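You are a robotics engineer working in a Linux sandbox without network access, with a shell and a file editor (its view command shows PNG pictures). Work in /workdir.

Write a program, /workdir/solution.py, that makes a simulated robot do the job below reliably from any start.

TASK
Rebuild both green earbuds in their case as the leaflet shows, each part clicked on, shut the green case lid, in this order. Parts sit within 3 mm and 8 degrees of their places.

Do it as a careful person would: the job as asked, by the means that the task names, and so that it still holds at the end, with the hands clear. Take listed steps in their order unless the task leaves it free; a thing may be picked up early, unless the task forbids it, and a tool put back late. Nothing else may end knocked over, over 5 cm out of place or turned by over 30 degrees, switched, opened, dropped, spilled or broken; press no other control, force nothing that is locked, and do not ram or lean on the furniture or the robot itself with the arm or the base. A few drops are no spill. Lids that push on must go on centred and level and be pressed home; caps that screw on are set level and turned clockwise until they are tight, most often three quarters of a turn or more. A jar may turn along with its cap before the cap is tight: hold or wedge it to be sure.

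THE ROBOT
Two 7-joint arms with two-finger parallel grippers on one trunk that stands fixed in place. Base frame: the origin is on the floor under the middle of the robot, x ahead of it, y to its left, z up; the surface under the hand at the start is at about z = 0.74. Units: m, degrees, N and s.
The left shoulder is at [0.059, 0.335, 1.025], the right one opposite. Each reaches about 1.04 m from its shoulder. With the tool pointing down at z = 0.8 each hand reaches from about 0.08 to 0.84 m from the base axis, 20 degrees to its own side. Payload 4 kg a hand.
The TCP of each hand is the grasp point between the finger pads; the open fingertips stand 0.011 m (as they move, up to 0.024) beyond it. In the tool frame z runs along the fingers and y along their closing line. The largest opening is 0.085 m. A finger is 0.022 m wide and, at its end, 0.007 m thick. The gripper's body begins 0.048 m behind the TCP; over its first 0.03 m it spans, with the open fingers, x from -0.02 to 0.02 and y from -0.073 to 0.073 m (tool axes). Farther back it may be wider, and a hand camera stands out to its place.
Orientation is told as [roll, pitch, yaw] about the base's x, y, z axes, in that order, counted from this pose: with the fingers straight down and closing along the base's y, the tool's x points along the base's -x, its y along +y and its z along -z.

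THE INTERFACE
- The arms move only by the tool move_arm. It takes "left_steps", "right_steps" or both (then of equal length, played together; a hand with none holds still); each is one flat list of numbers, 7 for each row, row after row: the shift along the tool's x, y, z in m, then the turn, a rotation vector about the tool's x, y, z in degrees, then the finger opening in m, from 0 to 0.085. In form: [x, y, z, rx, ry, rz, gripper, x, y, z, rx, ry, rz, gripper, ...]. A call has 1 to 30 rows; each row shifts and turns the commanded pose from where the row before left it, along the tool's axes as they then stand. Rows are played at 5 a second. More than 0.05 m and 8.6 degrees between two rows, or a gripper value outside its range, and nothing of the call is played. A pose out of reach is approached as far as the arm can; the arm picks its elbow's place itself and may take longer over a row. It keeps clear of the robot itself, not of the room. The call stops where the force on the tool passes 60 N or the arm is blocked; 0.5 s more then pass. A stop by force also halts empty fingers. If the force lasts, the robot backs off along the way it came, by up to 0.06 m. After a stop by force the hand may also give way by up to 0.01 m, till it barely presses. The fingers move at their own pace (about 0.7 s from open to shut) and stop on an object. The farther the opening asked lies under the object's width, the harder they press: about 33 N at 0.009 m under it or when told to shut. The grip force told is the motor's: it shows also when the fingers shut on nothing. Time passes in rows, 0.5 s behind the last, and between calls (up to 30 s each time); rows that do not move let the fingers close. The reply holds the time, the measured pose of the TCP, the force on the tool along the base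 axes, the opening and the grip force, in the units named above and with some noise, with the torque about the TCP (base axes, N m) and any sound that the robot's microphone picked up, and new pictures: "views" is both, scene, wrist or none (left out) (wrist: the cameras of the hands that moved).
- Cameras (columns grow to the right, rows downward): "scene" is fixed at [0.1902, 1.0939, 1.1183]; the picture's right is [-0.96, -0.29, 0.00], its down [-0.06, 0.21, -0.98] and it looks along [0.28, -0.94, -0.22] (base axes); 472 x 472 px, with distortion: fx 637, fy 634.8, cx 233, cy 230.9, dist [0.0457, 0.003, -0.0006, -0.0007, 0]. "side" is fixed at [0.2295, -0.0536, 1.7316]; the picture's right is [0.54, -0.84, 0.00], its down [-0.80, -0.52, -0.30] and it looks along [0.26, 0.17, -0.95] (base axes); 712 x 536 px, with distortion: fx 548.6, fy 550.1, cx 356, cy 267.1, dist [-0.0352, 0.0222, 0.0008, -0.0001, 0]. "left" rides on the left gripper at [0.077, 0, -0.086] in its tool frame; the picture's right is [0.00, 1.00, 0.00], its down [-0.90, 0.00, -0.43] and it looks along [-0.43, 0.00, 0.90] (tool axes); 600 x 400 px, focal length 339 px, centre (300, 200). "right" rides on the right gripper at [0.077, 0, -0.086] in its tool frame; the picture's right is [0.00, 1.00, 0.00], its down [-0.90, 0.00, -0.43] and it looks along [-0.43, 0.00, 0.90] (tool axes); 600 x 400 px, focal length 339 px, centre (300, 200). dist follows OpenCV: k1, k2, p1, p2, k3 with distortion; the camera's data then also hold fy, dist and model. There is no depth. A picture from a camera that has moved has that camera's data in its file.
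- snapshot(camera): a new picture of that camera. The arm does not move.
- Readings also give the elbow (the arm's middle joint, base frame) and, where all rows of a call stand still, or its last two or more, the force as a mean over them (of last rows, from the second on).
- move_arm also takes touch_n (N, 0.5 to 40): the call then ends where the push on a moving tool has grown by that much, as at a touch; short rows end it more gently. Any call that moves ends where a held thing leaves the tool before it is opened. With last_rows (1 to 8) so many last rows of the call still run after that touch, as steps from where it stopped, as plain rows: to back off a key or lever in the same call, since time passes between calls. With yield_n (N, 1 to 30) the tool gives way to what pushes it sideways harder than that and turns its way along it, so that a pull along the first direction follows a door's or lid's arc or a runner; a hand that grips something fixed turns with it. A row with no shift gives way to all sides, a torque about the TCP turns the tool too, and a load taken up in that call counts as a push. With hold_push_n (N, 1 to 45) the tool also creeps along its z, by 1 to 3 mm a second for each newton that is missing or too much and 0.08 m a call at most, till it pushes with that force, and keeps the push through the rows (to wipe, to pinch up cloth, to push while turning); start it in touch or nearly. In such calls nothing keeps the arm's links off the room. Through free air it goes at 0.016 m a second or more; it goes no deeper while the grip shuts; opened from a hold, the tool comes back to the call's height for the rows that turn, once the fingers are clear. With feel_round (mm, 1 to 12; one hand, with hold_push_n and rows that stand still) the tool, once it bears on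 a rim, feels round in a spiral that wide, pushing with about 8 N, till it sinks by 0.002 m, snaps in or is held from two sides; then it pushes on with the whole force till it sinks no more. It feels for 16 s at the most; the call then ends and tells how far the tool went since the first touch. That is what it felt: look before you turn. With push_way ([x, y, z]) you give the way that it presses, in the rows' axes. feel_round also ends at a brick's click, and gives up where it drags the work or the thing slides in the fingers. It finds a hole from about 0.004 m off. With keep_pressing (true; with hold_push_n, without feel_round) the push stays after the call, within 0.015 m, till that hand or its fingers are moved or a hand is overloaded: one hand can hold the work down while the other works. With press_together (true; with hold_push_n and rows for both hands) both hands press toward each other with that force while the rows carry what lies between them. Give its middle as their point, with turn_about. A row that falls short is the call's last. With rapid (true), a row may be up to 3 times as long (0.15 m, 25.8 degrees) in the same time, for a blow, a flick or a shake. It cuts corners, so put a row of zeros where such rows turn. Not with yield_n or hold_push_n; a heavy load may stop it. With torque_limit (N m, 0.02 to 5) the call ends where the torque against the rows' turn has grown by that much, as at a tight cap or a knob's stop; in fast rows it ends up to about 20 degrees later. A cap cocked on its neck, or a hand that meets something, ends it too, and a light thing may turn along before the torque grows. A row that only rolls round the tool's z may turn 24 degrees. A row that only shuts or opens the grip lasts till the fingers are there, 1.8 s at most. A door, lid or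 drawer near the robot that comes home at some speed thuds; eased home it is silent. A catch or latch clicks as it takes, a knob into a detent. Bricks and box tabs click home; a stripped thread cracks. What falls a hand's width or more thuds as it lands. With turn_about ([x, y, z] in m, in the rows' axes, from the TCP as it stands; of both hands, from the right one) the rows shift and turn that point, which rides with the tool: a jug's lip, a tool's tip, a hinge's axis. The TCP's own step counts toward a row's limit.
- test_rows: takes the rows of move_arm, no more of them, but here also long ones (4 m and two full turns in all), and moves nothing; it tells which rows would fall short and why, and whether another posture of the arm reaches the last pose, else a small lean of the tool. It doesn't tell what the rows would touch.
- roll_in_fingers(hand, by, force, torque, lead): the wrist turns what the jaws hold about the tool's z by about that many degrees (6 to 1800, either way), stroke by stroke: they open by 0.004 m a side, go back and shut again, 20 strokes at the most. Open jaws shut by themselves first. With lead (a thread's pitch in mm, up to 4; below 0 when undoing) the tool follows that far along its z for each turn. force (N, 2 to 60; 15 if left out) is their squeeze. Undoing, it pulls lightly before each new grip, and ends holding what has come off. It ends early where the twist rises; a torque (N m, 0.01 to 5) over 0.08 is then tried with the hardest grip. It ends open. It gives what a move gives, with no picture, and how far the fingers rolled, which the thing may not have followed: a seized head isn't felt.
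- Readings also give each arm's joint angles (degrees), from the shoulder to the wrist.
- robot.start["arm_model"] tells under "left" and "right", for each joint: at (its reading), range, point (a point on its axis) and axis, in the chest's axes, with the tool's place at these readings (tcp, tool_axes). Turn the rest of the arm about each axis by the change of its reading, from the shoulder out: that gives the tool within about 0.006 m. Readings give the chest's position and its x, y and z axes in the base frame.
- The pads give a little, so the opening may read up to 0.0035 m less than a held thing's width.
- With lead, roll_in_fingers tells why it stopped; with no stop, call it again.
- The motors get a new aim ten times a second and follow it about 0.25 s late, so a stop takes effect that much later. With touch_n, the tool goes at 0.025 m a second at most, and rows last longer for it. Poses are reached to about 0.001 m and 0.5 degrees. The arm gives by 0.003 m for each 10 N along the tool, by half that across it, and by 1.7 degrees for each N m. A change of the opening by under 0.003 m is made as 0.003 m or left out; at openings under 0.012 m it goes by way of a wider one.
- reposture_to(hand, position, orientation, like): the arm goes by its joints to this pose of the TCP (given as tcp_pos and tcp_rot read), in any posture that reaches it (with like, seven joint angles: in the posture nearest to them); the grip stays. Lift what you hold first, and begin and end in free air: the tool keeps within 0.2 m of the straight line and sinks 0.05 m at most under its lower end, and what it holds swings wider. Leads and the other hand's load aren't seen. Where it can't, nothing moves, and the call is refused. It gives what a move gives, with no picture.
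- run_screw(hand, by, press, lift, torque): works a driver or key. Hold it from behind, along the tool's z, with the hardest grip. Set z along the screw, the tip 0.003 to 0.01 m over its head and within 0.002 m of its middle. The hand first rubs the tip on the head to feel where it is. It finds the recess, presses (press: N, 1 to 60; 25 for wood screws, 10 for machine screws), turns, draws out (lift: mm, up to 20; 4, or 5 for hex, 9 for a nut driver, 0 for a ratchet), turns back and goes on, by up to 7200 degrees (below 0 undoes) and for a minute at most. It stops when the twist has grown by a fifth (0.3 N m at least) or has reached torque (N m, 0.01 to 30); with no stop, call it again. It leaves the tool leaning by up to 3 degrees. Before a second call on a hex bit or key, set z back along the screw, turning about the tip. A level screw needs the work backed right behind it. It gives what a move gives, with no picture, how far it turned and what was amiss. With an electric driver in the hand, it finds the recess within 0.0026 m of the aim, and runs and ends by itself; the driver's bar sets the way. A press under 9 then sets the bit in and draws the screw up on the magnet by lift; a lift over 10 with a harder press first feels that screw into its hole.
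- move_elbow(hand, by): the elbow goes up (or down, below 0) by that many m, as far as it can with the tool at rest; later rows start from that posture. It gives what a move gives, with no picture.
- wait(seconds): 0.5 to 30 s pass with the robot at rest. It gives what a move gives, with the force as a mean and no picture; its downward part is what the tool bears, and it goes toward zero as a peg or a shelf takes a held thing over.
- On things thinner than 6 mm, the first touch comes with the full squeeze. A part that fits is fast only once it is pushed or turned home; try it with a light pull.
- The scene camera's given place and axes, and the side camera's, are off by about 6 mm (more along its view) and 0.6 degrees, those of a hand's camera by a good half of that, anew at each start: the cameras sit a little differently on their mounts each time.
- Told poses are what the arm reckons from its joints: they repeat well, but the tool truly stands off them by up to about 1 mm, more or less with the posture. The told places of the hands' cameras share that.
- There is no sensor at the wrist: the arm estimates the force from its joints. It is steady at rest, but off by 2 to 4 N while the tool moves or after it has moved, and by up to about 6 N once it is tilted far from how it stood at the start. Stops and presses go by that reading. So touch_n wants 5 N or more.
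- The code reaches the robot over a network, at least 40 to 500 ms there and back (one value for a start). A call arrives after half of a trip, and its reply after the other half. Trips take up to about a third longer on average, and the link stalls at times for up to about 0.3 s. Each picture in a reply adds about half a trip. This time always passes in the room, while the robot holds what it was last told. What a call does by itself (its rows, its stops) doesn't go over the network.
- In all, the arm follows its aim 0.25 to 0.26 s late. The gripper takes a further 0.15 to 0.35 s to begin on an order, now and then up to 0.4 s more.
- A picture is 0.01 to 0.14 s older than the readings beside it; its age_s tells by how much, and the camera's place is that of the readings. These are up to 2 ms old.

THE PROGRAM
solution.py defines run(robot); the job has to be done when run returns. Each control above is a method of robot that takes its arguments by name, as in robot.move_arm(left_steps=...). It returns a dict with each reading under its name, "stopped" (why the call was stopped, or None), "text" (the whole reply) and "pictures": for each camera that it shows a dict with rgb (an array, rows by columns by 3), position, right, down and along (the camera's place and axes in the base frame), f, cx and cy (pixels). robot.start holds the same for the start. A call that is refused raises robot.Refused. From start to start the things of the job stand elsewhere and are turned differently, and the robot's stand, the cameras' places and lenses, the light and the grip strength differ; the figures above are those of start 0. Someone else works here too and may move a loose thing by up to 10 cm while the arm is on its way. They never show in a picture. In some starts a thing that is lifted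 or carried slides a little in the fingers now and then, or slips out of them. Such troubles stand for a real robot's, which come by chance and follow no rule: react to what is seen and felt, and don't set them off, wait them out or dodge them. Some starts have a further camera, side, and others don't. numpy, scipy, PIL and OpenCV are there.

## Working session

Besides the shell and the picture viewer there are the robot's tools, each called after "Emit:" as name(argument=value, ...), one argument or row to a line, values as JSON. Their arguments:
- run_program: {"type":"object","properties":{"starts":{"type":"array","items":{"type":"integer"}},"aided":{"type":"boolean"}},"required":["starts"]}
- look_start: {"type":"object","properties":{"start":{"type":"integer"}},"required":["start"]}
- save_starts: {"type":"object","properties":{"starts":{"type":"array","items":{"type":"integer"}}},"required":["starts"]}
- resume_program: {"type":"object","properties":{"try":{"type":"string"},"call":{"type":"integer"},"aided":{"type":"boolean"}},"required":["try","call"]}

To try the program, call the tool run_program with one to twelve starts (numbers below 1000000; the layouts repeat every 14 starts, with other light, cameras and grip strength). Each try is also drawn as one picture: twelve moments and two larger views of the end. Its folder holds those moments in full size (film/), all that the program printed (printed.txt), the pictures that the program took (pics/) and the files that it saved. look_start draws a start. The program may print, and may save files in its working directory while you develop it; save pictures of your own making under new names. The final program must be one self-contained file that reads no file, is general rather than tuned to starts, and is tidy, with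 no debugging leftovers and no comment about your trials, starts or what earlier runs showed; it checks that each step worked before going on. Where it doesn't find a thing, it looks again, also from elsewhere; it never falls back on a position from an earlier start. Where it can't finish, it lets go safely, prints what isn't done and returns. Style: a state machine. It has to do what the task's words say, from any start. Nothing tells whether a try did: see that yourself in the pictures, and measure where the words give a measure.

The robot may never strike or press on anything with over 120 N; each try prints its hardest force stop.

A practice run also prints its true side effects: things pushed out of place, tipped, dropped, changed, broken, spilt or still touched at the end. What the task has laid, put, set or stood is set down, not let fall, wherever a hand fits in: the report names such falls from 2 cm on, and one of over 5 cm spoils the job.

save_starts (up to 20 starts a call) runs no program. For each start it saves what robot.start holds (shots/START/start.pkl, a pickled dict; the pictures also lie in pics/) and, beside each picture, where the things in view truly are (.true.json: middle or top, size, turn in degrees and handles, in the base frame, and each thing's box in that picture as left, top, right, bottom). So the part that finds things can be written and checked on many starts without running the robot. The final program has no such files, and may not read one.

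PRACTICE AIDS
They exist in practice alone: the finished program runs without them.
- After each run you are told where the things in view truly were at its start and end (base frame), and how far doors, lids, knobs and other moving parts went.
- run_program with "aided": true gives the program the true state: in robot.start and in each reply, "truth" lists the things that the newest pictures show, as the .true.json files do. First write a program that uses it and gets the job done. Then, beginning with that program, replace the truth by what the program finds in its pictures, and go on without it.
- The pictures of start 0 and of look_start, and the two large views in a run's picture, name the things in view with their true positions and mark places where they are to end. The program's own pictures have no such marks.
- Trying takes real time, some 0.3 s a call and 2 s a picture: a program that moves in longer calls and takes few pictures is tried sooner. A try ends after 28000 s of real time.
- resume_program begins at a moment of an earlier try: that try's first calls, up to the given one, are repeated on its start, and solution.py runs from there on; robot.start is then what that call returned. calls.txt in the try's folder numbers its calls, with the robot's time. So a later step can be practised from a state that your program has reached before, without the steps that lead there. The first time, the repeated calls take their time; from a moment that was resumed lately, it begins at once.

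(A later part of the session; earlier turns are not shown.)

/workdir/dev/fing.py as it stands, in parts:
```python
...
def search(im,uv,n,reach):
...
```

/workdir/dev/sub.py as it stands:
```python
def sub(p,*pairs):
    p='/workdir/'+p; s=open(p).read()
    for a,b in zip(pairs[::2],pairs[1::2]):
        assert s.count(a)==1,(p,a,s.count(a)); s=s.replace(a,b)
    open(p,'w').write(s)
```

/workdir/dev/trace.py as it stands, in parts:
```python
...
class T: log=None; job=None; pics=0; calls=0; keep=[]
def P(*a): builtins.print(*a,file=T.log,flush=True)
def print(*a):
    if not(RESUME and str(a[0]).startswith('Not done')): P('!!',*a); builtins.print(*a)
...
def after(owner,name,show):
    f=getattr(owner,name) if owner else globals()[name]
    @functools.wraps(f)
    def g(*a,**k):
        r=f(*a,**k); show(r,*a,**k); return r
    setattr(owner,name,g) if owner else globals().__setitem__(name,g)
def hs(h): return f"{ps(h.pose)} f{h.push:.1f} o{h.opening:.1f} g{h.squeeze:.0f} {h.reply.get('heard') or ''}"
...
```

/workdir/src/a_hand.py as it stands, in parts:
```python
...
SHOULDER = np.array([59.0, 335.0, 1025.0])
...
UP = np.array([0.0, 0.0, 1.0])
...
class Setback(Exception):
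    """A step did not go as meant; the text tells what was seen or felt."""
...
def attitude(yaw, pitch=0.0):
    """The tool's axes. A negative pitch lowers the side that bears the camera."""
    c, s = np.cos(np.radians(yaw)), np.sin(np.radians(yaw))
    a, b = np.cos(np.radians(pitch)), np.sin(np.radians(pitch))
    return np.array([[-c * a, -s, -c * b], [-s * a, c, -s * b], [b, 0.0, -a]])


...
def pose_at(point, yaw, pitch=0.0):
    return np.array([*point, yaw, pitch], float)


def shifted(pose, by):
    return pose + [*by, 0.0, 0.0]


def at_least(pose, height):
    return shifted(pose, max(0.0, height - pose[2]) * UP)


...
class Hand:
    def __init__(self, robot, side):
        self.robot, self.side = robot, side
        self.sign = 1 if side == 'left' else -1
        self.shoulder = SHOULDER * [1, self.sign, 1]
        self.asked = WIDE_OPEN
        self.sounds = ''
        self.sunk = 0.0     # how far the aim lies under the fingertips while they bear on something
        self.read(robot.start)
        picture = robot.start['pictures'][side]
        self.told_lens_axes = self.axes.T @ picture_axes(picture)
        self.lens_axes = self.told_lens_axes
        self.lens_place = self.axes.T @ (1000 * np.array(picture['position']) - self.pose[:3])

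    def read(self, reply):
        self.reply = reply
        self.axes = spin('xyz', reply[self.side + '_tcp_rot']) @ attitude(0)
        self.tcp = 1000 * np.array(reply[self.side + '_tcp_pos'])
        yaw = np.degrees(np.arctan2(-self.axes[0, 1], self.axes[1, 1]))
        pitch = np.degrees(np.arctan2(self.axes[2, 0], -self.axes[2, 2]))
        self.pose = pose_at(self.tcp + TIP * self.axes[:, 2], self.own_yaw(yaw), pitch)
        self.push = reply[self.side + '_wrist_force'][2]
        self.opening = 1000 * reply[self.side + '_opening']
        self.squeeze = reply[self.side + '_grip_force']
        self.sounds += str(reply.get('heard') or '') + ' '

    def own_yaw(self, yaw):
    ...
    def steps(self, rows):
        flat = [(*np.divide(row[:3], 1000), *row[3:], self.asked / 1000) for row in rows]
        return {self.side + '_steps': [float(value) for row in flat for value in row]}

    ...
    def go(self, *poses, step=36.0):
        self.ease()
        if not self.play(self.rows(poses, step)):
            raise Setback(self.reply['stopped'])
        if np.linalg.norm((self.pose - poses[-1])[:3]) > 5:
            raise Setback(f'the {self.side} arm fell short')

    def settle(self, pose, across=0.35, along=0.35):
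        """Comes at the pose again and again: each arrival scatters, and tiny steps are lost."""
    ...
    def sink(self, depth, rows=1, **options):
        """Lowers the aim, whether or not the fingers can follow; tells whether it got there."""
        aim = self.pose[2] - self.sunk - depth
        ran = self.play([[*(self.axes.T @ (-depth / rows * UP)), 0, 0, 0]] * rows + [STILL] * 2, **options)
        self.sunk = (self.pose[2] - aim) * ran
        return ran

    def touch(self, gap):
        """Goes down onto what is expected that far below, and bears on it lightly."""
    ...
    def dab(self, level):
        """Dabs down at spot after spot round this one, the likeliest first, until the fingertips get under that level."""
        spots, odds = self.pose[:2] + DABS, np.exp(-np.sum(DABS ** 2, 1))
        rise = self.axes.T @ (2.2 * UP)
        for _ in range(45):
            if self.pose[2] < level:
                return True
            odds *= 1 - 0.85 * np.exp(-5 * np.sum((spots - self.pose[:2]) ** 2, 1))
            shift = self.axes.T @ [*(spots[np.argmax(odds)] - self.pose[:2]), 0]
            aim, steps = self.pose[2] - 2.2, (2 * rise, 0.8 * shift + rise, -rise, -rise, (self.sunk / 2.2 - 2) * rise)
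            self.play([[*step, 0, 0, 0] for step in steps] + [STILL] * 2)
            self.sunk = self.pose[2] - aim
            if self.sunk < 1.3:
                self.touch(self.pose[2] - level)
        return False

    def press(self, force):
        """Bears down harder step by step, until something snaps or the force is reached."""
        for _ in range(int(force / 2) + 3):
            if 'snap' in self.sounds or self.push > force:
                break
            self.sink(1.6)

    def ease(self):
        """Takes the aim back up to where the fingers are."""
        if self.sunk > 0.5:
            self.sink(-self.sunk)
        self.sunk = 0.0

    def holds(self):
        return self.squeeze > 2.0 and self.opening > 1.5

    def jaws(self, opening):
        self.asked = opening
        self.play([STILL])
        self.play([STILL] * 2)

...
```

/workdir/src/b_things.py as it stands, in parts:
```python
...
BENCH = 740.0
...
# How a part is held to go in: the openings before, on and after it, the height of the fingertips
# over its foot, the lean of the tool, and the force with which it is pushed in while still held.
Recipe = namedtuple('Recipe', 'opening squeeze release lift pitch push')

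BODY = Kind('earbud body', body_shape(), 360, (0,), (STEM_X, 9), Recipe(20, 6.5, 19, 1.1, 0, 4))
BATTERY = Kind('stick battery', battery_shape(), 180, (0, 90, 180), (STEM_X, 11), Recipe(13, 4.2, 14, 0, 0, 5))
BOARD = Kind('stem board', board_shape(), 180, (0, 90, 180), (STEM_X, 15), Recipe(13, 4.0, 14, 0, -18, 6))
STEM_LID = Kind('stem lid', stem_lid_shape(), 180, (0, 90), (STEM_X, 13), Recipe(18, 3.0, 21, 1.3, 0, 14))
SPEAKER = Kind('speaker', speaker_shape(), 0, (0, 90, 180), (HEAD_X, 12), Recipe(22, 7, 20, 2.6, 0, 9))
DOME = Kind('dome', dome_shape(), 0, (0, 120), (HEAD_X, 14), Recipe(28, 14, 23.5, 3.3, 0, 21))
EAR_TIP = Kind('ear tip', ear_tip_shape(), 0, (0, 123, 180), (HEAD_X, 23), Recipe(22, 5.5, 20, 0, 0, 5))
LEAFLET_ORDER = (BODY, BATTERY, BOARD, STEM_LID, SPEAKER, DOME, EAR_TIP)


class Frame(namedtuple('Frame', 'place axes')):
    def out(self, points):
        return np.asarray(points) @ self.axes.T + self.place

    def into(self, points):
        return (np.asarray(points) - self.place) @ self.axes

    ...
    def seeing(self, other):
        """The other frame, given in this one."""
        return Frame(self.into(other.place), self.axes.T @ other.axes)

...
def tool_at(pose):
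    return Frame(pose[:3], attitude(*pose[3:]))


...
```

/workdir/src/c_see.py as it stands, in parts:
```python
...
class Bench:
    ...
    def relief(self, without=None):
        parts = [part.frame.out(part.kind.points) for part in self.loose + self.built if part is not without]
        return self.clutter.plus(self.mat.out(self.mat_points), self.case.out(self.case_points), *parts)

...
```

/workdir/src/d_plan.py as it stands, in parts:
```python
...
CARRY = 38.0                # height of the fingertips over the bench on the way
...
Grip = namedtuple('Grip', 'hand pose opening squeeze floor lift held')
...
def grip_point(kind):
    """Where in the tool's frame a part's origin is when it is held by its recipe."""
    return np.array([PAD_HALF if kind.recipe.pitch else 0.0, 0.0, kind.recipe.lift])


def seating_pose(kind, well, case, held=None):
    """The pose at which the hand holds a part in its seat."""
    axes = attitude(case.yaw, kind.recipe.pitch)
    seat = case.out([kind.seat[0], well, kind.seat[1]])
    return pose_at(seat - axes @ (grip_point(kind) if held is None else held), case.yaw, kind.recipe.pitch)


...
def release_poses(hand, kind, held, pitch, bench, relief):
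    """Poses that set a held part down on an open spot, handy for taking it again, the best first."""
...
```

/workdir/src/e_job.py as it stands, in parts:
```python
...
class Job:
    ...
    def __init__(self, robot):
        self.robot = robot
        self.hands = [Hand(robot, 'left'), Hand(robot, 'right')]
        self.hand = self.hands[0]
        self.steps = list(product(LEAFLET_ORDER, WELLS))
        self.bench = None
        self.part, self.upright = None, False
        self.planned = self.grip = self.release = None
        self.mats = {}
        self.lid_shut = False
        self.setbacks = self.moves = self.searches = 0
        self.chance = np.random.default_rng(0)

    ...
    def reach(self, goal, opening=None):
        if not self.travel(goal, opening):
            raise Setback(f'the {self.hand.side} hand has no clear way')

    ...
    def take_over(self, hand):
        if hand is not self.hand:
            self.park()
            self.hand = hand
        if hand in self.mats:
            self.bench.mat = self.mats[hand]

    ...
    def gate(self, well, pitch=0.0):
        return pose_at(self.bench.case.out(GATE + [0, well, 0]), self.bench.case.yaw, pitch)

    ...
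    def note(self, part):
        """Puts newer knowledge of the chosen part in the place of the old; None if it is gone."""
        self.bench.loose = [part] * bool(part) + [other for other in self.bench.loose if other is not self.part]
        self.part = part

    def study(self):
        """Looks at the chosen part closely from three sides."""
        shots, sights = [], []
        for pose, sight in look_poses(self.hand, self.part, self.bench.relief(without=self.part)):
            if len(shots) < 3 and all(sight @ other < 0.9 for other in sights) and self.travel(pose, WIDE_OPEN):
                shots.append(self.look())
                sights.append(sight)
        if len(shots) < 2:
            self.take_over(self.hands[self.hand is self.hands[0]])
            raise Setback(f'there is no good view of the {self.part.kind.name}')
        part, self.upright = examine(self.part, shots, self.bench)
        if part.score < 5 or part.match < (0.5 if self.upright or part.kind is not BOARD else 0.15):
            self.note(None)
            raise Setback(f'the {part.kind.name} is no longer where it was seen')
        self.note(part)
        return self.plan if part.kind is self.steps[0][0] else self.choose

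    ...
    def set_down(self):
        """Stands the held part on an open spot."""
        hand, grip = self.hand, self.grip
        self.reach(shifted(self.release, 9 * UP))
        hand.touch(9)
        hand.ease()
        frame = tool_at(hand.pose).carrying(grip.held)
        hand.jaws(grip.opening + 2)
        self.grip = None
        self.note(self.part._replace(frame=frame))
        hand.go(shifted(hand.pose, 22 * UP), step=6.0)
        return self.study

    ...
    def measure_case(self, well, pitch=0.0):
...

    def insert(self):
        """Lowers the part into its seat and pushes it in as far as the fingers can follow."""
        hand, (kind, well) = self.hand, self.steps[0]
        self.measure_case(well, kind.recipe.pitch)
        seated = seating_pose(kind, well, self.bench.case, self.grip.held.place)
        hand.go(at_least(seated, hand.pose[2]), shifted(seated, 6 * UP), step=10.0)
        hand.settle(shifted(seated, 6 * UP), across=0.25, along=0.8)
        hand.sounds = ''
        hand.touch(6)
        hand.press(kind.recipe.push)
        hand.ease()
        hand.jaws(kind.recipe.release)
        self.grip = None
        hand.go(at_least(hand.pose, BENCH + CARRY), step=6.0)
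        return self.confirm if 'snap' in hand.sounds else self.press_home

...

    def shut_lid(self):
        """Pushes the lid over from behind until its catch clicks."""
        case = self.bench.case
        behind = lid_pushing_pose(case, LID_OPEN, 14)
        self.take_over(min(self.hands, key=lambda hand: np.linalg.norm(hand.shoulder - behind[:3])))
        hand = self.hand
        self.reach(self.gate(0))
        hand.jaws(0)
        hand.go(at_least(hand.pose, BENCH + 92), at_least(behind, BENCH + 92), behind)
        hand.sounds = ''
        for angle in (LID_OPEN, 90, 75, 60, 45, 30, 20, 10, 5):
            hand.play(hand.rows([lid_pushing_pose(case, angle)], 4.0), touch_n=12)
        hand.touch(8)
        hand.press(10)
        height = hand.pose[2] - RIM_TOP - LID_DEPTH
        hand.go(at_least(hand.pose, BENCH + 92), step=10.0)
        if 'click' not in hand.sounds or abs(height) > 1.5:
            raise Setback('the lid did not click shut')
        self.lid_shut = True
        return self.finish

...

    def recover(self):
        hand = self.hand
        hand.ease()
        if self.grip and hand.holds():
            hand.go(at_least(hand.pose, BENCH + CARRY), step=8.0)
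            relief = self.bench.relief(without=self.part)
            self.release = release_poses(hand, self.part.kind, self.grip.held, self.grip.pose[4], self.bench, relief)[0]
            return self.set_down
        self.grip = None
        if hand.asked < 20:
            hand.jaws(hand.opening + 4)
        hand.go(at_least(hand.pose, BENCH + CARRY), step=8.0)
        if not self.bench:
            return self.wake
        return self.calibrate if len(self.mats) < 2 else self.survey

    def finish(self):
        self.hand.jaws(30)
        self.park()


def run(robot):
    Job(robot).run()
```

```bash
cd /workdir && cat dev/trace.py dev/build.sh dev/log.sh dev/resume.py dev/sub.py dev/crop.py dev/x_peck.py; ls
```

```text
# ---- development tracing (not part of the final program)
import functools, pickle, time, traceback, builtins
SHORT={'earbud body':BODY,'stick battery':BATTERY,'stem board':BOARD,'stem lid':STEM_LID,'earbud speaker':SPEAKER,'earbud dome':DOME,'soft ear tip':EAR_TIP}
class T: log=None; job=None; pics=0; calls=0; keep=[]
def P(*a): builtins.print(*a,file=T.log,flush=True)
def print(*a):
    if not(RESUME and str(a[0]).startswith('Not done')): P('!!',*a); builtins.print(*a)
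def rel(p): return np.round(np.asarray(p)[:3]-T.job.bench.mat.out(CASE_ON_MAT),1) if T.job.bench else np.round(p,1)
def ps(p): return f'{rel(p)} y{p[3]:.0f} p{p[4]:.0f}'
def truth_near(point,kind=None):
    c=[t for t in T.job.hand.reply.get('truth',[]) if t['name'] in SHORT and (kind is None or SHORT[t['name']] is kind)]
    if not c: return ''
    t=min(c,key=lambda t:np.linalg.norm(1000*np.array(t['centre'])-point)); return f"| true {t['name'][-7:]} {rel(1000*np.array(t['centre']))} y{t['yaw']} T{t['tilt']}"
def pt(p): return f'{p.kind.name} {rel(middle_of(p))} y{p.frame.yaw:.0f} t{p.frame.tilt:.0f} s{p.score:.0f} m{p.match:.2f}'
def after(owner,name,show):
    f=getattr(owner,name) if owner else globals()[name]
    @functools.wraps(f)
    def g(*a,**k):
        r=f(*a,**k); show(r,*a,**k); return r
    setattr(owner,name,g) if owner else globals().__setitem__(name,g)
def hs(h): return f"{ps(h.pose)} f{h.push:.1f} o{h.opening:.1f} g{h.squeeze:.0f} {h.reply.get('heard') or ''}"
after(Hand,'read',lambda r,h,reply:reply.get('heard') and T.job and P('      heard',reply['heard'],'call',T.calls,ps(h.pose),f'f{h.push:.1f}'))
def _pic(r,h): T.pics+=1
after(Hand,'picture',_pic)
after(Hand,'touch',lambda r,h,d:P('    touch',hs(h)))
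after(Hand,'press',lambda r,h,d:P('    press',hs(h),'<',h.sounds.strip(),'>'))
after(Hand,'jaws',lambda r,h,o:o<60 and h.pose[2]<775 and P(f'    jaws {o:.1f}',hs(h)))
after(None,'examine',lambda r,*a:P('    seen',pt(r[0]),r[1],len(a[1]),f'pic{T.pics}',truth_near(middle_of(r[0]))))
after(None,'fit_shifted',lambda r,*a:P('    shifted',f'm{r.match:.2f} s{r.score:.0f}',(r.frame.place-a[0].frame.place)[:2].round(2),f'pic{T.pics}'))
after(None,'slide_in_fingers',lambda r,*a:P('    inhand',np.round(r,2),f'pic{T.pics}',truth_near(a[0].tool.place,a[1]),rel(a[0].tool.carrying(a[2]).out(a[1].middle))))
after(None,'find_parts',lambda r,*a:P('    found','; '.join(f"{p.kind.name[-5:]}{rel(middle_of(p))[:2].round().astype(int)}{p.match:.1f}" for p in r)))
after(None,'fit_outline',lambda r,*a:P('    outline',rel(r[0].place)[:2],f'{r[0].yaw:.1f} {r[1]:.2f} pic{T.pics}'))
after(Job,'begin',lambda r,j,g,rl:P('    grip',g.hand.side,ps(g.pose),f'o{g.opening:.1f} sq{g.squeeze:.1f} floor {g.floor} held',g.held.place.round(1),'->',rl is not None and ps(rl)))
def _state(name):
    f=getattr(Job,name)
    @functools.wraps(f)
    def g(j):
        if name not in('choose','plan','confirm'): P(f"{name} {j.hand.side[0]} {j.steps[0][0].name if j.steps else ''} call {T.calls} t{j.hand.reply['time']:.0f} cpu{time.process_time():.0f}")
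        if name=='confirm' and 'truth' in j.robot.start: j.hand.picture(); k,w=j.steps[0]; P('    done',f'pic{T.pics}',truth_near(j.bench.case.out([k.seat[0],w,k.seat[1]]),k))
        T.keep.append((T.calls,name,snapshot(j)))
        return f(j)
    setattr(Job,name,g)
for _n in [n for n in 'wake find_mat calibrate survey choose study plan grasp set_down bring insert press_home confirm shut_lid recover finish take_out reseat inspect search_near'.split() if hasattr(Job,n)]: _state(_n)
def plain(o):
    if isinstance(o,Kind): return ('@Kind',o.name)
    if isinstance(o,Hand): return ('@Hand',o.side)
    if isinstance(o,Relief): return ('@Relief',o.corner,T.reliefs.setdefault(id(o),(o,cv2.imencode('.png',np.round(o.widened[0]-BENCH).astype(np.uint8))[1].tobytes()))[1])
    if isinstance(o,Bench): return ('@Bench',{k:plain(getattr(o,k)) for k in('mat','case','clutter','loose','built')})
    if isinstance(o,Shot): return ('@Shot',o.n,plain(o.tool),plain(o.lens),o.opening)
    if hasattr(o,'_fields'): return ('@'+type(o).__name__,*map(plain,o))
    if isinstance(o,(list,tuple)): return type(o)(map(plain,o))
    if isinstance(o,dict): return {plain(k):plain(v) for k,v in o.items()}
    return o
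T.reliefs={}; T.fits=[]
def snapshot(j): return plain(({k:v for k,v in j.__dict__.items() if k not in('robot','hands','chance','wake')},[{k:getattr(h,k) for k in('asked','sunk','sounds','lens_place','lens_axes','told_lens_axes')} for h in j.hands]))
def _shot(r,s,*a): s.n=T.pics; T.shot=s
after(Shot,'__init__',_shot)
after(None,'examine',lambda r,*a:T.fits.append(('examine',plain((a,r)),T.job.hand.reply.get('truth'))))
after(None,'find_parts',lambda r,*a:T.fits.append(('find',plain((a,r)),None)))
after(None,'fit_shifted',lambda r,*a:T.fits.append(('shifted',plain(((a[0],T.shot,T.job.bench),r)),T.job.hand.reply.get('truth'))))
after(None,'slide_in_fingers',lambda r,*a:T.fits.append(('inhand',plain(((*a,T.job.bench),r)),T.job.hand.reply.get('truth'))))
def unplain(o,H,shot=None):
    u=lambda x:unplain(x,H,shot)
    if isinstance(o,tuple) and o and isinstance(o[0],str) and o[0][:1]=='@':
        t=o[0][1:]
        if t=='Kind': return {k.name:k for k in LEAFLET_ORDER}[o[1]]
        if t=='Hand': return H[o[1]=='right']
        if t=='Relief': return Relief(o[1],BENCH+cv2.imdecode(np.frombuffer(o[2],np.uint8),0))
        if t=='Bench': d=u(o[1]); b=Bench(d['mat']); b.__dict__.update(d); return b
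        if t=='Shot': return shot(*map(u,o[1:]))
        return globals()[t](*map(u,o[1:]))
    if isinstance(o,(list,tuple)): return type(o)(map(u,o))
    if isinstance(o,dict): return {u(k):u(v) for k,v in o.items()}
    return o
RESUME=None
def resumed(robot):
    import base64; name,(attrs,hands)=pickle.loads(base64.b64decode(RESUME)); j=Job.__new__(Job); j.robot=robot; j.chance=np.random.default_rng(1); j.hands=[]
    for side,d in zip(('left','right'),hands):
        h=Hand.__new__(Hand); h.robot,h.side,h.sign=robot,side,1 if side=='left' else -1; h.shoulder=SHOULDER*[1,h.sign,1]; h.__dict__.update(d); h.read(LAST); j.hands.append(h)
    j.__dict__.update(unplain(attrs,j.hands)); first=getattr(j,name); j.wake=lambda:first; return j
class Counted:
    def __init__(s,r): s.r=r
    def __getattr__(s,n):
        f=getattr(s.r,n)
        if n in('start','Refused'): return f
        def g(*a,**k): T.calls+=1; return f(*a,**k)
        return g
def run(robot):
    np.set_printoptions(suppress=True,linewidth=200); T.log=open('log.txt','w'); global LAST
    if RESUME: LAST=robot.start if 'left_tcp_pos' in robot.start else robot.wait(seconds=0.5)
    T.job=resumed(Counted(robot)) if RESUME else Job(Counted(robot))
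    try: T.job.run()
    except Exception: print(traceback.format_exc()[-1500:])
    pickle.dump((T.keep,T.fits),open('states.pkl','wb'))
    P('end call',T.calls,'cpu',round(time.process_time()))
cd /workdir; if [ "$1" = final ]; then cat src/[a-e]_*.py > solution.py; else cat src/[a-e]_*.py dev/trace.py > solution.py; fi; python3 -m py_compile solution.py && rm -rf __pycache__
# log.sh RUNDIR [from-pattern] [lines]: compact log
sed -e 's/  */ /g; s/ cpu[0-9]*//; s/\[ /[/g; s/ *\]/]/g; s/| true [a-z ]*/|/; s/stick //; s/earbud //; s/ call / c/' /workdir/runs/$1/log.txt | grep -v "^ found" | sed -n "/${2:-.}/,\$p" | head -${3:-60}
"""resume.py RUN CALL [state] [extra.py]: builds solution.py that goes on from the state begun at that call"""
import sys,glob,pickle,base64,os
d='/workdir/runs/'+sys.argv[1]; keep,_=pickle.load(open(d+'/states.pkl','rb'))
c,name,snap=[k for k in keep if k[0]==int(sys.argv[2])][-1]
os.system('sh /workdir/dev/build.sh'); name=sys.argv[3] if len(sys.argv)>3 else name
open('/workdir/solution.py','a').write(f"\nRESUME={base64.b64encode(pickle.dumps((name,snap)))!r}\n"+(open(sys.argv[4]).read() if len(sys.argv)>4 else ''))
print(d.split('/')[-1],c,name)
def sub(p,*pairs):
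    p='/workdir/'+p; s=open(p).read()
    for a,b in zip(pairs[::2],pairs[1::2]):
        assert s.count(a)==1,(p,a,s.count(a)); s=s.replace(a,b)
    open(p,'w').write(s)
"""crop.py RUN n[:x0,y0,w,h] ... -> v/a.png (pictures by the trace's numbers)"""
import sys,glob,cv2,numpy as np
d='/workdir/runs/'+sys.argv[1]
fs=[f for f in sorted(glob.glob(d+'/pics/*.png'),key=lambda f:int(f.split('/')[-1].split('_')[0])) if not f.split('/')[-1].startswith('000')]
ims=[]; box=None
for a in sys.argv[2:]:
    n,*b=a.split(':')
    if b: box=[int(v) for v in b[0].split(',')] if b[0] else None
    im=cv2.imread(fs[int(n)-1])
    if box: x,y,w,h=box; im=cv2.resize(im[y:y+h,x:x+w],(400,int(400*h/w)),interpolation=cv2.INTER_CUBIC)
    cv2.putText(im,n,(4,14),0,0.5,(0,255,255),1); ims.append(im)
W=max(i.shape[1] for i in ims); H=max(i.shape[0] for i in ims); per=1200//W
ims=[cv2.copyMakeBorder(i,0,H-i.shape[0],0,W-i.shape[1],0) for i in ims]
per=min(per,len(ims)); ims+=[ims[0]*0]*(-len(ims)%per)
cv2.imwrite('/workdir/v/a.png',np.vstack([np.hstack(ims[i:i+per]) for i in range(0,len(ims),per)]))
def experiment(j):
    h=j.hand; case=j.bench.case; home=case.out([-60,0,4.]); Job.recover=lambda j:None; rng=np.random.default_rng(1)
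    board=[p for p in j.bench.built if p.kind is BOARD][0]
    for trial in range(14):
        j.release=pose_at(home+[*rng.uniform(-8,8,2),1.3],rng.uniform(0,60)); j.set_down(); j.study(); j.plan(); j.grasp(); j.bring()
        j.measure_case(-13.5); c=j.bench.case.out([11,13.5,15]); b=fit_lying(BOARD,[T.shot.sort_colours(j.bench).evidence(c)],[c],c[2])
        s=seating_pose(STEM_LID,13.5,j.bench.case,j.grip.held.place); d=np.r_[(b.frame.place-c)[:2],0,wrap(b.frame.yaw-j.bench.case.yaw,180),0]
        assert np.abs(d).max()<3,d
        t=s+d*(trial%2); h.go(at_least(t,BENCH+38),shifted(t,6*UP),step=10.); h.settle(shifted(t,6*UP),across=.25,along=.8); h.sounds=''; h.touch(6); n=T.calls; h0=h.pose[2]-s[2]; p0=h.pose-s
        ok=h.dab(s[2]+1.0)
        P(f"R {'board' if trial%2 else 'case '} d{d[[0,1,3]].round(1)} m{b.match:.2f} first{p0[[0,1,2,3]].round(1)} calls {T.calls-n} end{(h.pose-s)[[0,1,2,3]].round(1)} {ok} {h.sounds.strip()}")
        h.go(at_least(h.pose,BENCH+38),step=4.)
        if h.sounds.strip(): return
Job.experiment=experiment
dev
pics
runs
shots
solution.py
src
start0
v
```

```bash
cd /workdir && ls runs | tail -32 | tr '\n' ' ' && cat > dev/hts.py <<'E'
import sys,re,glob,collections
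R=collections.defaultdict(list)
for d in sys.argv[1:]:
    L=open(d+'/log.txt').read().split('\n'); cur=None
    for l in L:
        m=re.match(r'(\w+) [lr] (.*) call',l)
        if m: cur=(m[1],m[2]); first=True
        elif cur and cur[0] in('insert','press_home') and l.strip().startswith(('touch','press')):
            z=float(re.search(r'\[(.*?)\]',l)[1].split()[2]); f=re.search(r' f(-?[\d.]+)',l)[1]
            R[cur+(l.split()[0],)].append(f"{z:.1f}"+('*' if 'snap' in l else ''))
for k in sorted(R,key=lambda k:(k[1],k[0],k[2]!='touch')): print(k,' '.join(R[k][:26]))
E
python3 dev/hts.py $(for d in runs/02[89]* runs/03[0-6]*; do [ -f $d/log.txt ] && echo $d; done)
```

```text
022_start49 022_start50 022_start51 022_start52 022_start53 022_start54 022_start55 023_start2 024_start2 025_start2 026_start2 027_start2 028_start1 028_start2 029_start2 030_start2 031_start1 031_start2 032_start2 033_start2 034_start2 035_start2 036_start2 037_start2 038_start2 039_start2 040_start2 041_start2 042_start2 043_start2 044_start2 045_start2 ('insert', 'dome', 'touch') 17.3 18.0 18.6 18.3
('insert', 'dome', 'press') 16.8 17.3 17.7 17.4
('press_home', 'dome', 'touch') 26.0 26.9 27.3
('press_home', 'dome', 'press') 25.8* 25.0* 25.3*
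('insert', 'ear tip', 'touch') 23.6 24.4 25.2
('insert', 'ear tip', 'press') 20.3* 22.4* 23.5*
('insert', 'earbud body', 'touch') 11.4 11.5 11.7 11.3 11.6 11.6 11.4 11.5
('insert', 'earbud body', 'press') 11.3 11.3 11.6 11.2 11.4 11.4 11.4 11.5
('press_home', 'earbud body', 'touch') 13.2 13.3 13.3 13.2 13.4 13.4 13.6 13.6
('press_home', 'earbud body', 'press') 13.2 13.2 13.3 13.1 13.1 13.3 13.5 13.4
('insert', 'speaker', 'touch') 13.8 13.7 13.4 13.6
('insert', 'speaker', 'press') 13.8* 13.7* 13.4* 13.6*
('insert', 'stem board', 'touch') 15.0 14.0* 17.6 17.6 17.7 17.9
('insert', 'stem board', 'press') 14.6* 14.0* 17.6* 17.6* 17.7* 17.9*
('insert', 'stem lid', 'touch') 13.1 15.2 14.0 13.9 13.5 18.3 13.6 12.8 13.9
('insert', 'stem lid', 'press') 11.9* 13.5* 12.6* 12.5* 11.8 14.6 11.6 11.5* 12.5*
('press_home', 'stem lid', 'touch') 17.7 23.0 17.9
('press_home', 'stem lid', 'press') 16.8 22.6 16.6
('insert', 'stick battery', 'touch') 12.5 12.7 12.6 12.4 12.5 12.6 13.0 12.9
('insert', 'stick battery', 'press') 12.4 12.6 12.4 12.3 12.3 12.4 12.9 12.8
('press_home', 'stick battery', 'touch') 13.5* 13.7* 13.5* 13.4* 13.7 13.7 14.0 14.3
('press_home', 'stick battery', 'press') 13.5* 13.7* 13.5* 13.4* 13.7* 13.7* 14.0* 14.3*
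```

```bash
cd /workdir && cat runs/04[0-5]*/log.txt runs/03[6-9]*/log.txt | grep heard | sed 's/call.*//' | sort | uniq -c; grep -h "^!!" runs/0[23]*/log.txt | grep -v "Not done" | cut -c1-150 | sed 's/[0-9.]\+/N/g' | sort | uniq -c | sort -rn | head -30
```

```text
      1       heard pop 
      1       heard pop, pop, snap 
     10       heard snap 
     16 !! bring: the stem board does not sit in the fingers as it should
     10 !! bring: the speaker does not sit in the fingers as it should
      8 !! study: there is no good view of the speaker
      8 !! bring: the stick battery does not sit in the fingers as it should
      8 !! No stem lid is in sightN
      4 !! press_home: the stem lid did not go home
      2 !! grasp: the stem board has moved
      2 !! grasp: the fingers missed the stem board
      1 !! study: there is no good view of the stick battery
      1 !! study: the stick battery is no longer where it was seen
      1 !! insert: stopped in row N (left hand): the held thing left the tool; the commanded pose is now the measured one
      1 !! grasp: the fingers missed the stick battery
      1 !! grasp: the fingers met no floor
      1 !! grasp: stopped in row N (left hand): the held thing left the tool; the commanded pose is now the measured one
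      1 !! experiment: the stem lid is no longer where it was seen
      1 !! experiment: stopped in row N (left hand): the held thing left the tool; the commanded pose is now the measured one
      1 !! bring: stopped in row N (right hand): the held thing left the tool; the commanded pose is now the measured one
      1 !! bring: stopped in row N (left hand): the held thing left the tool; the commanded pose is now the measured one
      1 !! Both earbuds are built and the lid is shutN
```

```bash
cd /workdir && for f in $(grep -l "held thing left" runs/*/log.txt); do echo "== $f"; grep -B5 -A1 "held thing left" $f | sed -e 's/  */ /g; s/ cpu[0-9]*//' | cut -c1-150; done
```

```text
== runs/023_start2/log.txt
 grip left [-62.2 0.6 4.9] y0 p0 o13.0 sq4.7 floor 744.0 held [0. 0. 0.9] -> False
grasp l stick battery call 614 t752
 shifted m0.93 s81 [ 0.27 -0.19] turn -0.2 pic88 | true battery [-63.2 -0.6 6. ] y-180.0 T0
 touch True [-62.3 0.8 4.2] y0 p0 f3.4 o12.9 g0 
 jaws 4.7 [-61.7 0.4 6.7] y0 p0 f3.2 o5.1 g4 
!! grasp: stopped in row 3 (left hand): the held thing left the tool; the commanded pose is now the measured one
recover l stick battery call 635 t777
== runs/028_start2/log.txt
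grasp l earbud body call 178 t227
 shifted m0.96 s413 [ 0.45 -0.34] turn 0.3 pic39 | true ud body [-60.4 -49.6 7. ] y179.0 T0
 touch [-48.9 -49.8 3.7] y-1 p0 f3.3 o20.3 g0 
 jaws 6.5 [-48.6 -49.5 5.5] y-1 p-0 f4.7 o9.7 g12 
bring l earbud body call 194 t247
!! bring: stopped in row 3 (left hand): the held thing left the tool; the commanded pose is now the measured one
recover l earbud body call 197 t249
--
grasp r stem board call 586 t731
 shifted m0.88 s59 [ 0.23 -0.06] turn -0.0 pic91 | true m board [-59. 0.1 5. ] y0.0 T0
 touch [-48.5 0.3 5.8] y0 p-12 f3.2 o12.9 g0 snap
 jaws 4.7 [-48.5 0.3 5.9] y0 p-12 f3.8 o5.9 g11 snap
bring r stem board call 599 t747
!! bring: stopped in row 5 (right hand): the held thing left the tool; the commanded pose is now the measured one
recover r stem board call 602 t750
== runs/036_start2/log.txt
 T m lid [ 7.6 12.4 31. ] 180 T6
 touch [-59.7 0. 4.3] y180 p0 f3.8 o10.1 g12 
 jaws 18.0 [-59.8 0. 4.3] y180 p0 f1.1 o17.9 g0 
 touch [-58.8 -0. 4.4] y0 p0 f5.0 o17.9 g0 
 jaws 6.5 [-59.8 -0.9 7.8] y0 p0 f6.2 o8.6 g5 
!! experiment: stopped in row 3 (left hand): the held thing left the tool; the commanded pose is now the measured one
recover l stem lid call 100 t1078
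--
 touch [-63.6 84.6 3.8] y75 p0 f3.9 o21.5 g0 
 jaws 8.0 [-64.1 83.6 7.4] y75 p-0 f3.4 o9.7 g5 
bring l ear tip call 537 t1599
 inhand [0.1 0.3] pic66 | true ear tip [-79.4 -0.6 38. ] y-78.0 T7 [-79.1 0.7 38.4]
insert l ear tip call 543 t1606
!! insert: stopped in row 5 (left hand): the held thing left the tool; the commanded pose is now the measured one
recover l ear tip call 544 t1607
```

```bash
cd /workdir && cat > /tmp/e.py <<'E'
import sys; sys.path.insert(0,'/workdir/dev')
from sub import sub
sub('src/a_hand.py',
"        self.sounds = ''\n        self.sunk","        self.clicks = 0     # catches heard to take, less those heard to let go\n        self.sunk",
"        self.sounds += str(reply.get('heard') or '') + ' '\n",
"        heard = str(reply.get('heard'))\n        self.clicks += heard.count('snap') + heard.count('click') - heard.count('pop')\n",
"            if 'snap' in self.sounds or self.push > force:","            if self.clicks > 0 or self.push > force:",
"            if self.pose[2] < level:\n                return True","            if self.pose[2] < level or self.clicks > 0:\n                return True",
'''"""Dabs down at spot after spot round this one, the likeliest first, until the fingertips get under that level."""''',
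'''"""Dabs down at spots round this one, the likeliest first, until the fingertips get under the level."""''')
sub('src/b_things.py',
"""# over its foot, the lean of the tool, and the force with which it is pushed in while still held.
Recipe = namedtuple('Recipe', 'opening squeeze release lift pitch push')""",
"""# over its foot, the lean of the tool, how far short of home it may rest once it has found its seat,
# and the force with which it is pushed in while still held.
Recipe = namedtuple('Recipe', 'opening squeeze release lift pitch proud push')""",
"1.1, 0, 4)","1.1, 0, 2.4, 4)","14, 0, 0, 5)","14, 0, 0, 2.7, 5)","-18, 6)","-18, 0.9, 6)","1.3, 0, 14)","1.3, 0, 1.0, 14)",
"2.6, 0, 9)","2.6, 0, 0.7, 9)","3.3, 0, 21)","3.3, 0, 2.3, 21)","20, 0, 0, 5)","20, 0, 0, 2.5, 5)",
"LEAFLET_ORDER = (BODY, BATTERY, BOARD, STEM_LID, SPEAKER, DOME, EAR_TIP)\n",
"LEAFLET_ORDER = (BODY, BATTERY, BOARD, STEM_LID, SPEAKER, DOME, EAR_TIP)\nMATCHED = (STEM_LID, DOME)  # each of these clicks on only one of the two earbuds\n")
s=open('/workdir/src/e_job.py').read()
a=s.index("    def insert(self):"); b=s.index("    def shut_lid(self):")
s=s[:a]+'''    def lower_in(self):
        """Lowers the held part until it rests lightly in its seat; gives the height at which it does."""
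        hand, (kind, well) = self.hand, self.steps[0]
        hand.go(at_least(hand.pose, BENCH + CARRY), step=6.0)
        self.measure_case(well, kind.recipe.pitch)
        seated = seating_pose(kind, well, self.bench.case, self.grip.held.place)
        hand.go(at_least(seated, hand.pose[2]), shifted(seated, 6 * UP), step=10.0)
        hand.settle(shifted(seated, 6 * UP), across=0.25, along=0.8)
        hand.touch(6)
        if not hand.dab(seated[2] + kind.recipe.proud):
            raise Setback(f'the {kind.name} does not find its seat')
        return hand.pose[2]

    def insert(self):
        """Pushes the part into its seat as far as the fingers can follow.

        A matched part is first tried on both earbuds: on its own one, it rests higher, on the catch.
        """
        hand, kind = self.hand, self.part.kind
        hand.clicks = 0
        height = self.lower_in()
        if kind in MATCHED and self.steps[1][0] is kind and hand.clicks < 1:
            self.steps[:2] = self.steps[1::-1]
            if self.lower_in() < height and hand.clicks < 1:
                self.steps[:2] = self.steps[1::-1]
                self.lower_in()
        hand.press(kind.recipe.push)
        hand.ease()
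        hand.jaws(kind.recipe.release)
        self.grip = None
        self.note(self.part._replace(frame=seat_of(*self.steps[0], self.bench.case)))
        hand.go(at_least(hand.pose, BENCH + CARRY), step=6.0)
        return self.confirm if hand.clicks > 0 else self.press_home

    def press_on(self, part, force):
        """Presses on a part in the case with the shut fingers, unless it stands too high; gives its height over home."""
        hand, kind = self.hand, part.kind
        pose = pose_at(part.frame.out([-9 * (kind is BODY), 0, kind.size[2]]), part.frame.yaw)
        hand.jaws(0)
        hand.go(at_least(hand.pose, BENCH + CARRY + 2), at_least(pose, BENCH + CARRY + 2), shifted(pose, 5 * UP), step=10.0)
        hand.settle(shifted(pose, 5 * UP), across=0.6, along=0.8)
        hand.touch(5)
        if hand.pose[2] < pose[2] + 2:
            hand.press(force)
        height = hand.pose[2] - pose[2]
        hand.go(at_least(hand.pose, BENCH + CARRY), step=6.0)
        return height

    def press_home(self):
        kind = self.part.kind
        height = self.press_on(self.part, 4 if kind is BODY else 24)
        if self.hand.clicks > 0 or kind is BODY and -2.2 < height < 0.2:
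            return self.confirm
        self.stranded = True
        raise Setback(f'the {kind.name} did not go home')

    def confirm(self):
        _, well = self.steps.pop(0)
        self.bench.built.append(self.part)
        self.note(None)
        self.hand.go(self.gate(well), step=20.0)
        self.hand.clicks = self.setbacks = self.moves = self.searches = 0
        return self.choose

'''+s[b:]
s=s.replace("        hand.sounds = ''\n        for angle","        hand.clicks = 0\n        for angle").replace("if 'click' not in hand.sounds or abs(height) > 1.5:","if hand.clicks < 1 or abs(height) > 1.5:")
a=s.index("    def recover(self):"); b=s.index("    def finish(self):")
s=s[:a]+'''    def recover(self):
        hand = self.hand
        hand.ease()
        if self.grip and hand.holds():
            return self.put_aside
        self.grip = None
        if hand.asked < 20:
            hand.jaws(hand.opening + 4)
        hand.go(at_least(hand.pose, BENCH + CARRY), step=8.0)
        if not self.bench:
            return self.wake
        return self.calibrate if len(self.mats) < 2 else self.take_out if self.stranded else self.survey

    def put_aside(self):
        hand, grip = self.hand, self.grip
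        hand.go(at_least(hand.pose, BENCH + CARRY), step=8.0)
        spots = release_poses(hand, self.part.kind, grip.held, grip.pose[4], self.bench, self.bench.relief(without=self.part))
        if not spots:
            raise Setback('there is no open spot within reach')
        self.release = spots[0]
        return self.set_down

    def take_out(self):
        """Lifts a part that has not gone home out of the case again."""
        hand, (kind, well) = self.hand, self.steps[0]
        pose, recipe = seating_pose(kind, well, self.bench.case), kind.recipe
        self.stranded = False
        hand.jaws(recipe.release)
        hand.go(at_least(pose, BENCH + CARRY), shifted(pose, 8 * UP), step=10.0)
        hand.settle(shifted(pose, 8 * UP), along=0.8)
        hand.sink(8, 8, touch_n=6)
        hand.ease()
        hand.jaws(recipe.squeeze)
        if not hand.holds():
            raise Setback(f'the fingers missed the {kind.name}')
        self.grip = Grip(hand, pose, recipe.opening, recipe.squeeze, None, 0, tool_at(pose).seeing(self.part.frame))
        return self.put_aside

    def reseat(self):
        """Presses home again what was heard to come loose under the last part."""
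        seat = seat_of(*self.steps[0], self.bench.case)
        under = [part for part in self.bench.built if part.kind is not BODY and np.linalg.norm(seat.into(part.frame.place)[:2]) < 8]
        self.hand.clicks = 0
        if under:
            self.reach(self.gate(self.steps[0][1]))
            self.press_on(under[-1], 12)
        return self.study

'''+s[b:]
s=s.replace("        self.lid_shut = False\n","        self.stranded = self.lid_shut = False\n")
s=s.replace("""        hand.go(shifted(hand.pose, 22 * UP), step=6.0)
        return self.study""","""        hand.go(shifted(hand.pose, 22 * UP), step=6.0)
        return self.reseat if hand.clicks < 0 else self.study""")
s=s.replace("""            self.take_over(self.hands[self.hand is self.hands[0]])
            raise Setback(f'there is no good view of the {self.part.kind.name}')""","""            name = self.part.kind.name
            self.note(None)
            self.take_over(self.hands[self.hand is self.hands[0]])
            raise Setback(f'there is no good view of the {name}')""")
open('/workdir/src/e_job.py','w').write(s)
sub('src/d_plan.py','''def seating_pose(kind, well, case, held=None):
    """The pose at which the hand holds a part in its seat."""
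    axes = attitude(case.yaw, kind.recipe.pitch)
    seat = case.out([kind.seat[0], well, kind.seat[1]])
    return pose_at(seat - axes @ (grip_point(kind) if held is None else held), case.yaw, kind.recipe.pitch)
''','''def seat_of(kind, well, case):
    return Frame(case.out([kind.seat[0], well, kind.seat[1]]), case.axes)


def seating_pose(kind, well, case, held=None):
    """The pose at which the hand holds a part in its seat."""
    offset = attitude(case.yaw, kind.recipe.pitch) @ (grip_point(kind) if held is None else held)
    return pose_at(seat_of(kind, well, case).place - offset, case.yaw, kind.recipe.pitch)
''')
sub('dev/trace.py',"'<',h.sounds.strip(),'>'))","'<snap>'*max(h.clicks,0)+'<POP>'*(h.clicks<0)))\nafter(Hand,'dab',lambda r,h,d:T.calls>T.mark and P('    dab',r,T.calls-T.mark,hs(h)))",
"after(Hand,'touch',lambda r,h,d:P('    touch',hs(h)))","after(Hand,'touch',lambda r,h,d:(setattr(T,'mark',T.calls),P('    touch',hs(h))))",
"'sunk','sounds',","'sunk','clicks',","reseat inspect","reseat put_aside inspect",
"h.shoulder=SHOULDER*[1,h.sign,1];","h.shoulder=SHOULDER*[1,h.sign,1]; h.clicks=0;",
"j.chance=np.random.default_rng(1);","j.chance=np.random.default_rng(1); j.stranded=False;")
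E
python3 /tmp/e.py && sh dev/build.sh
```

```text
(no output)
```

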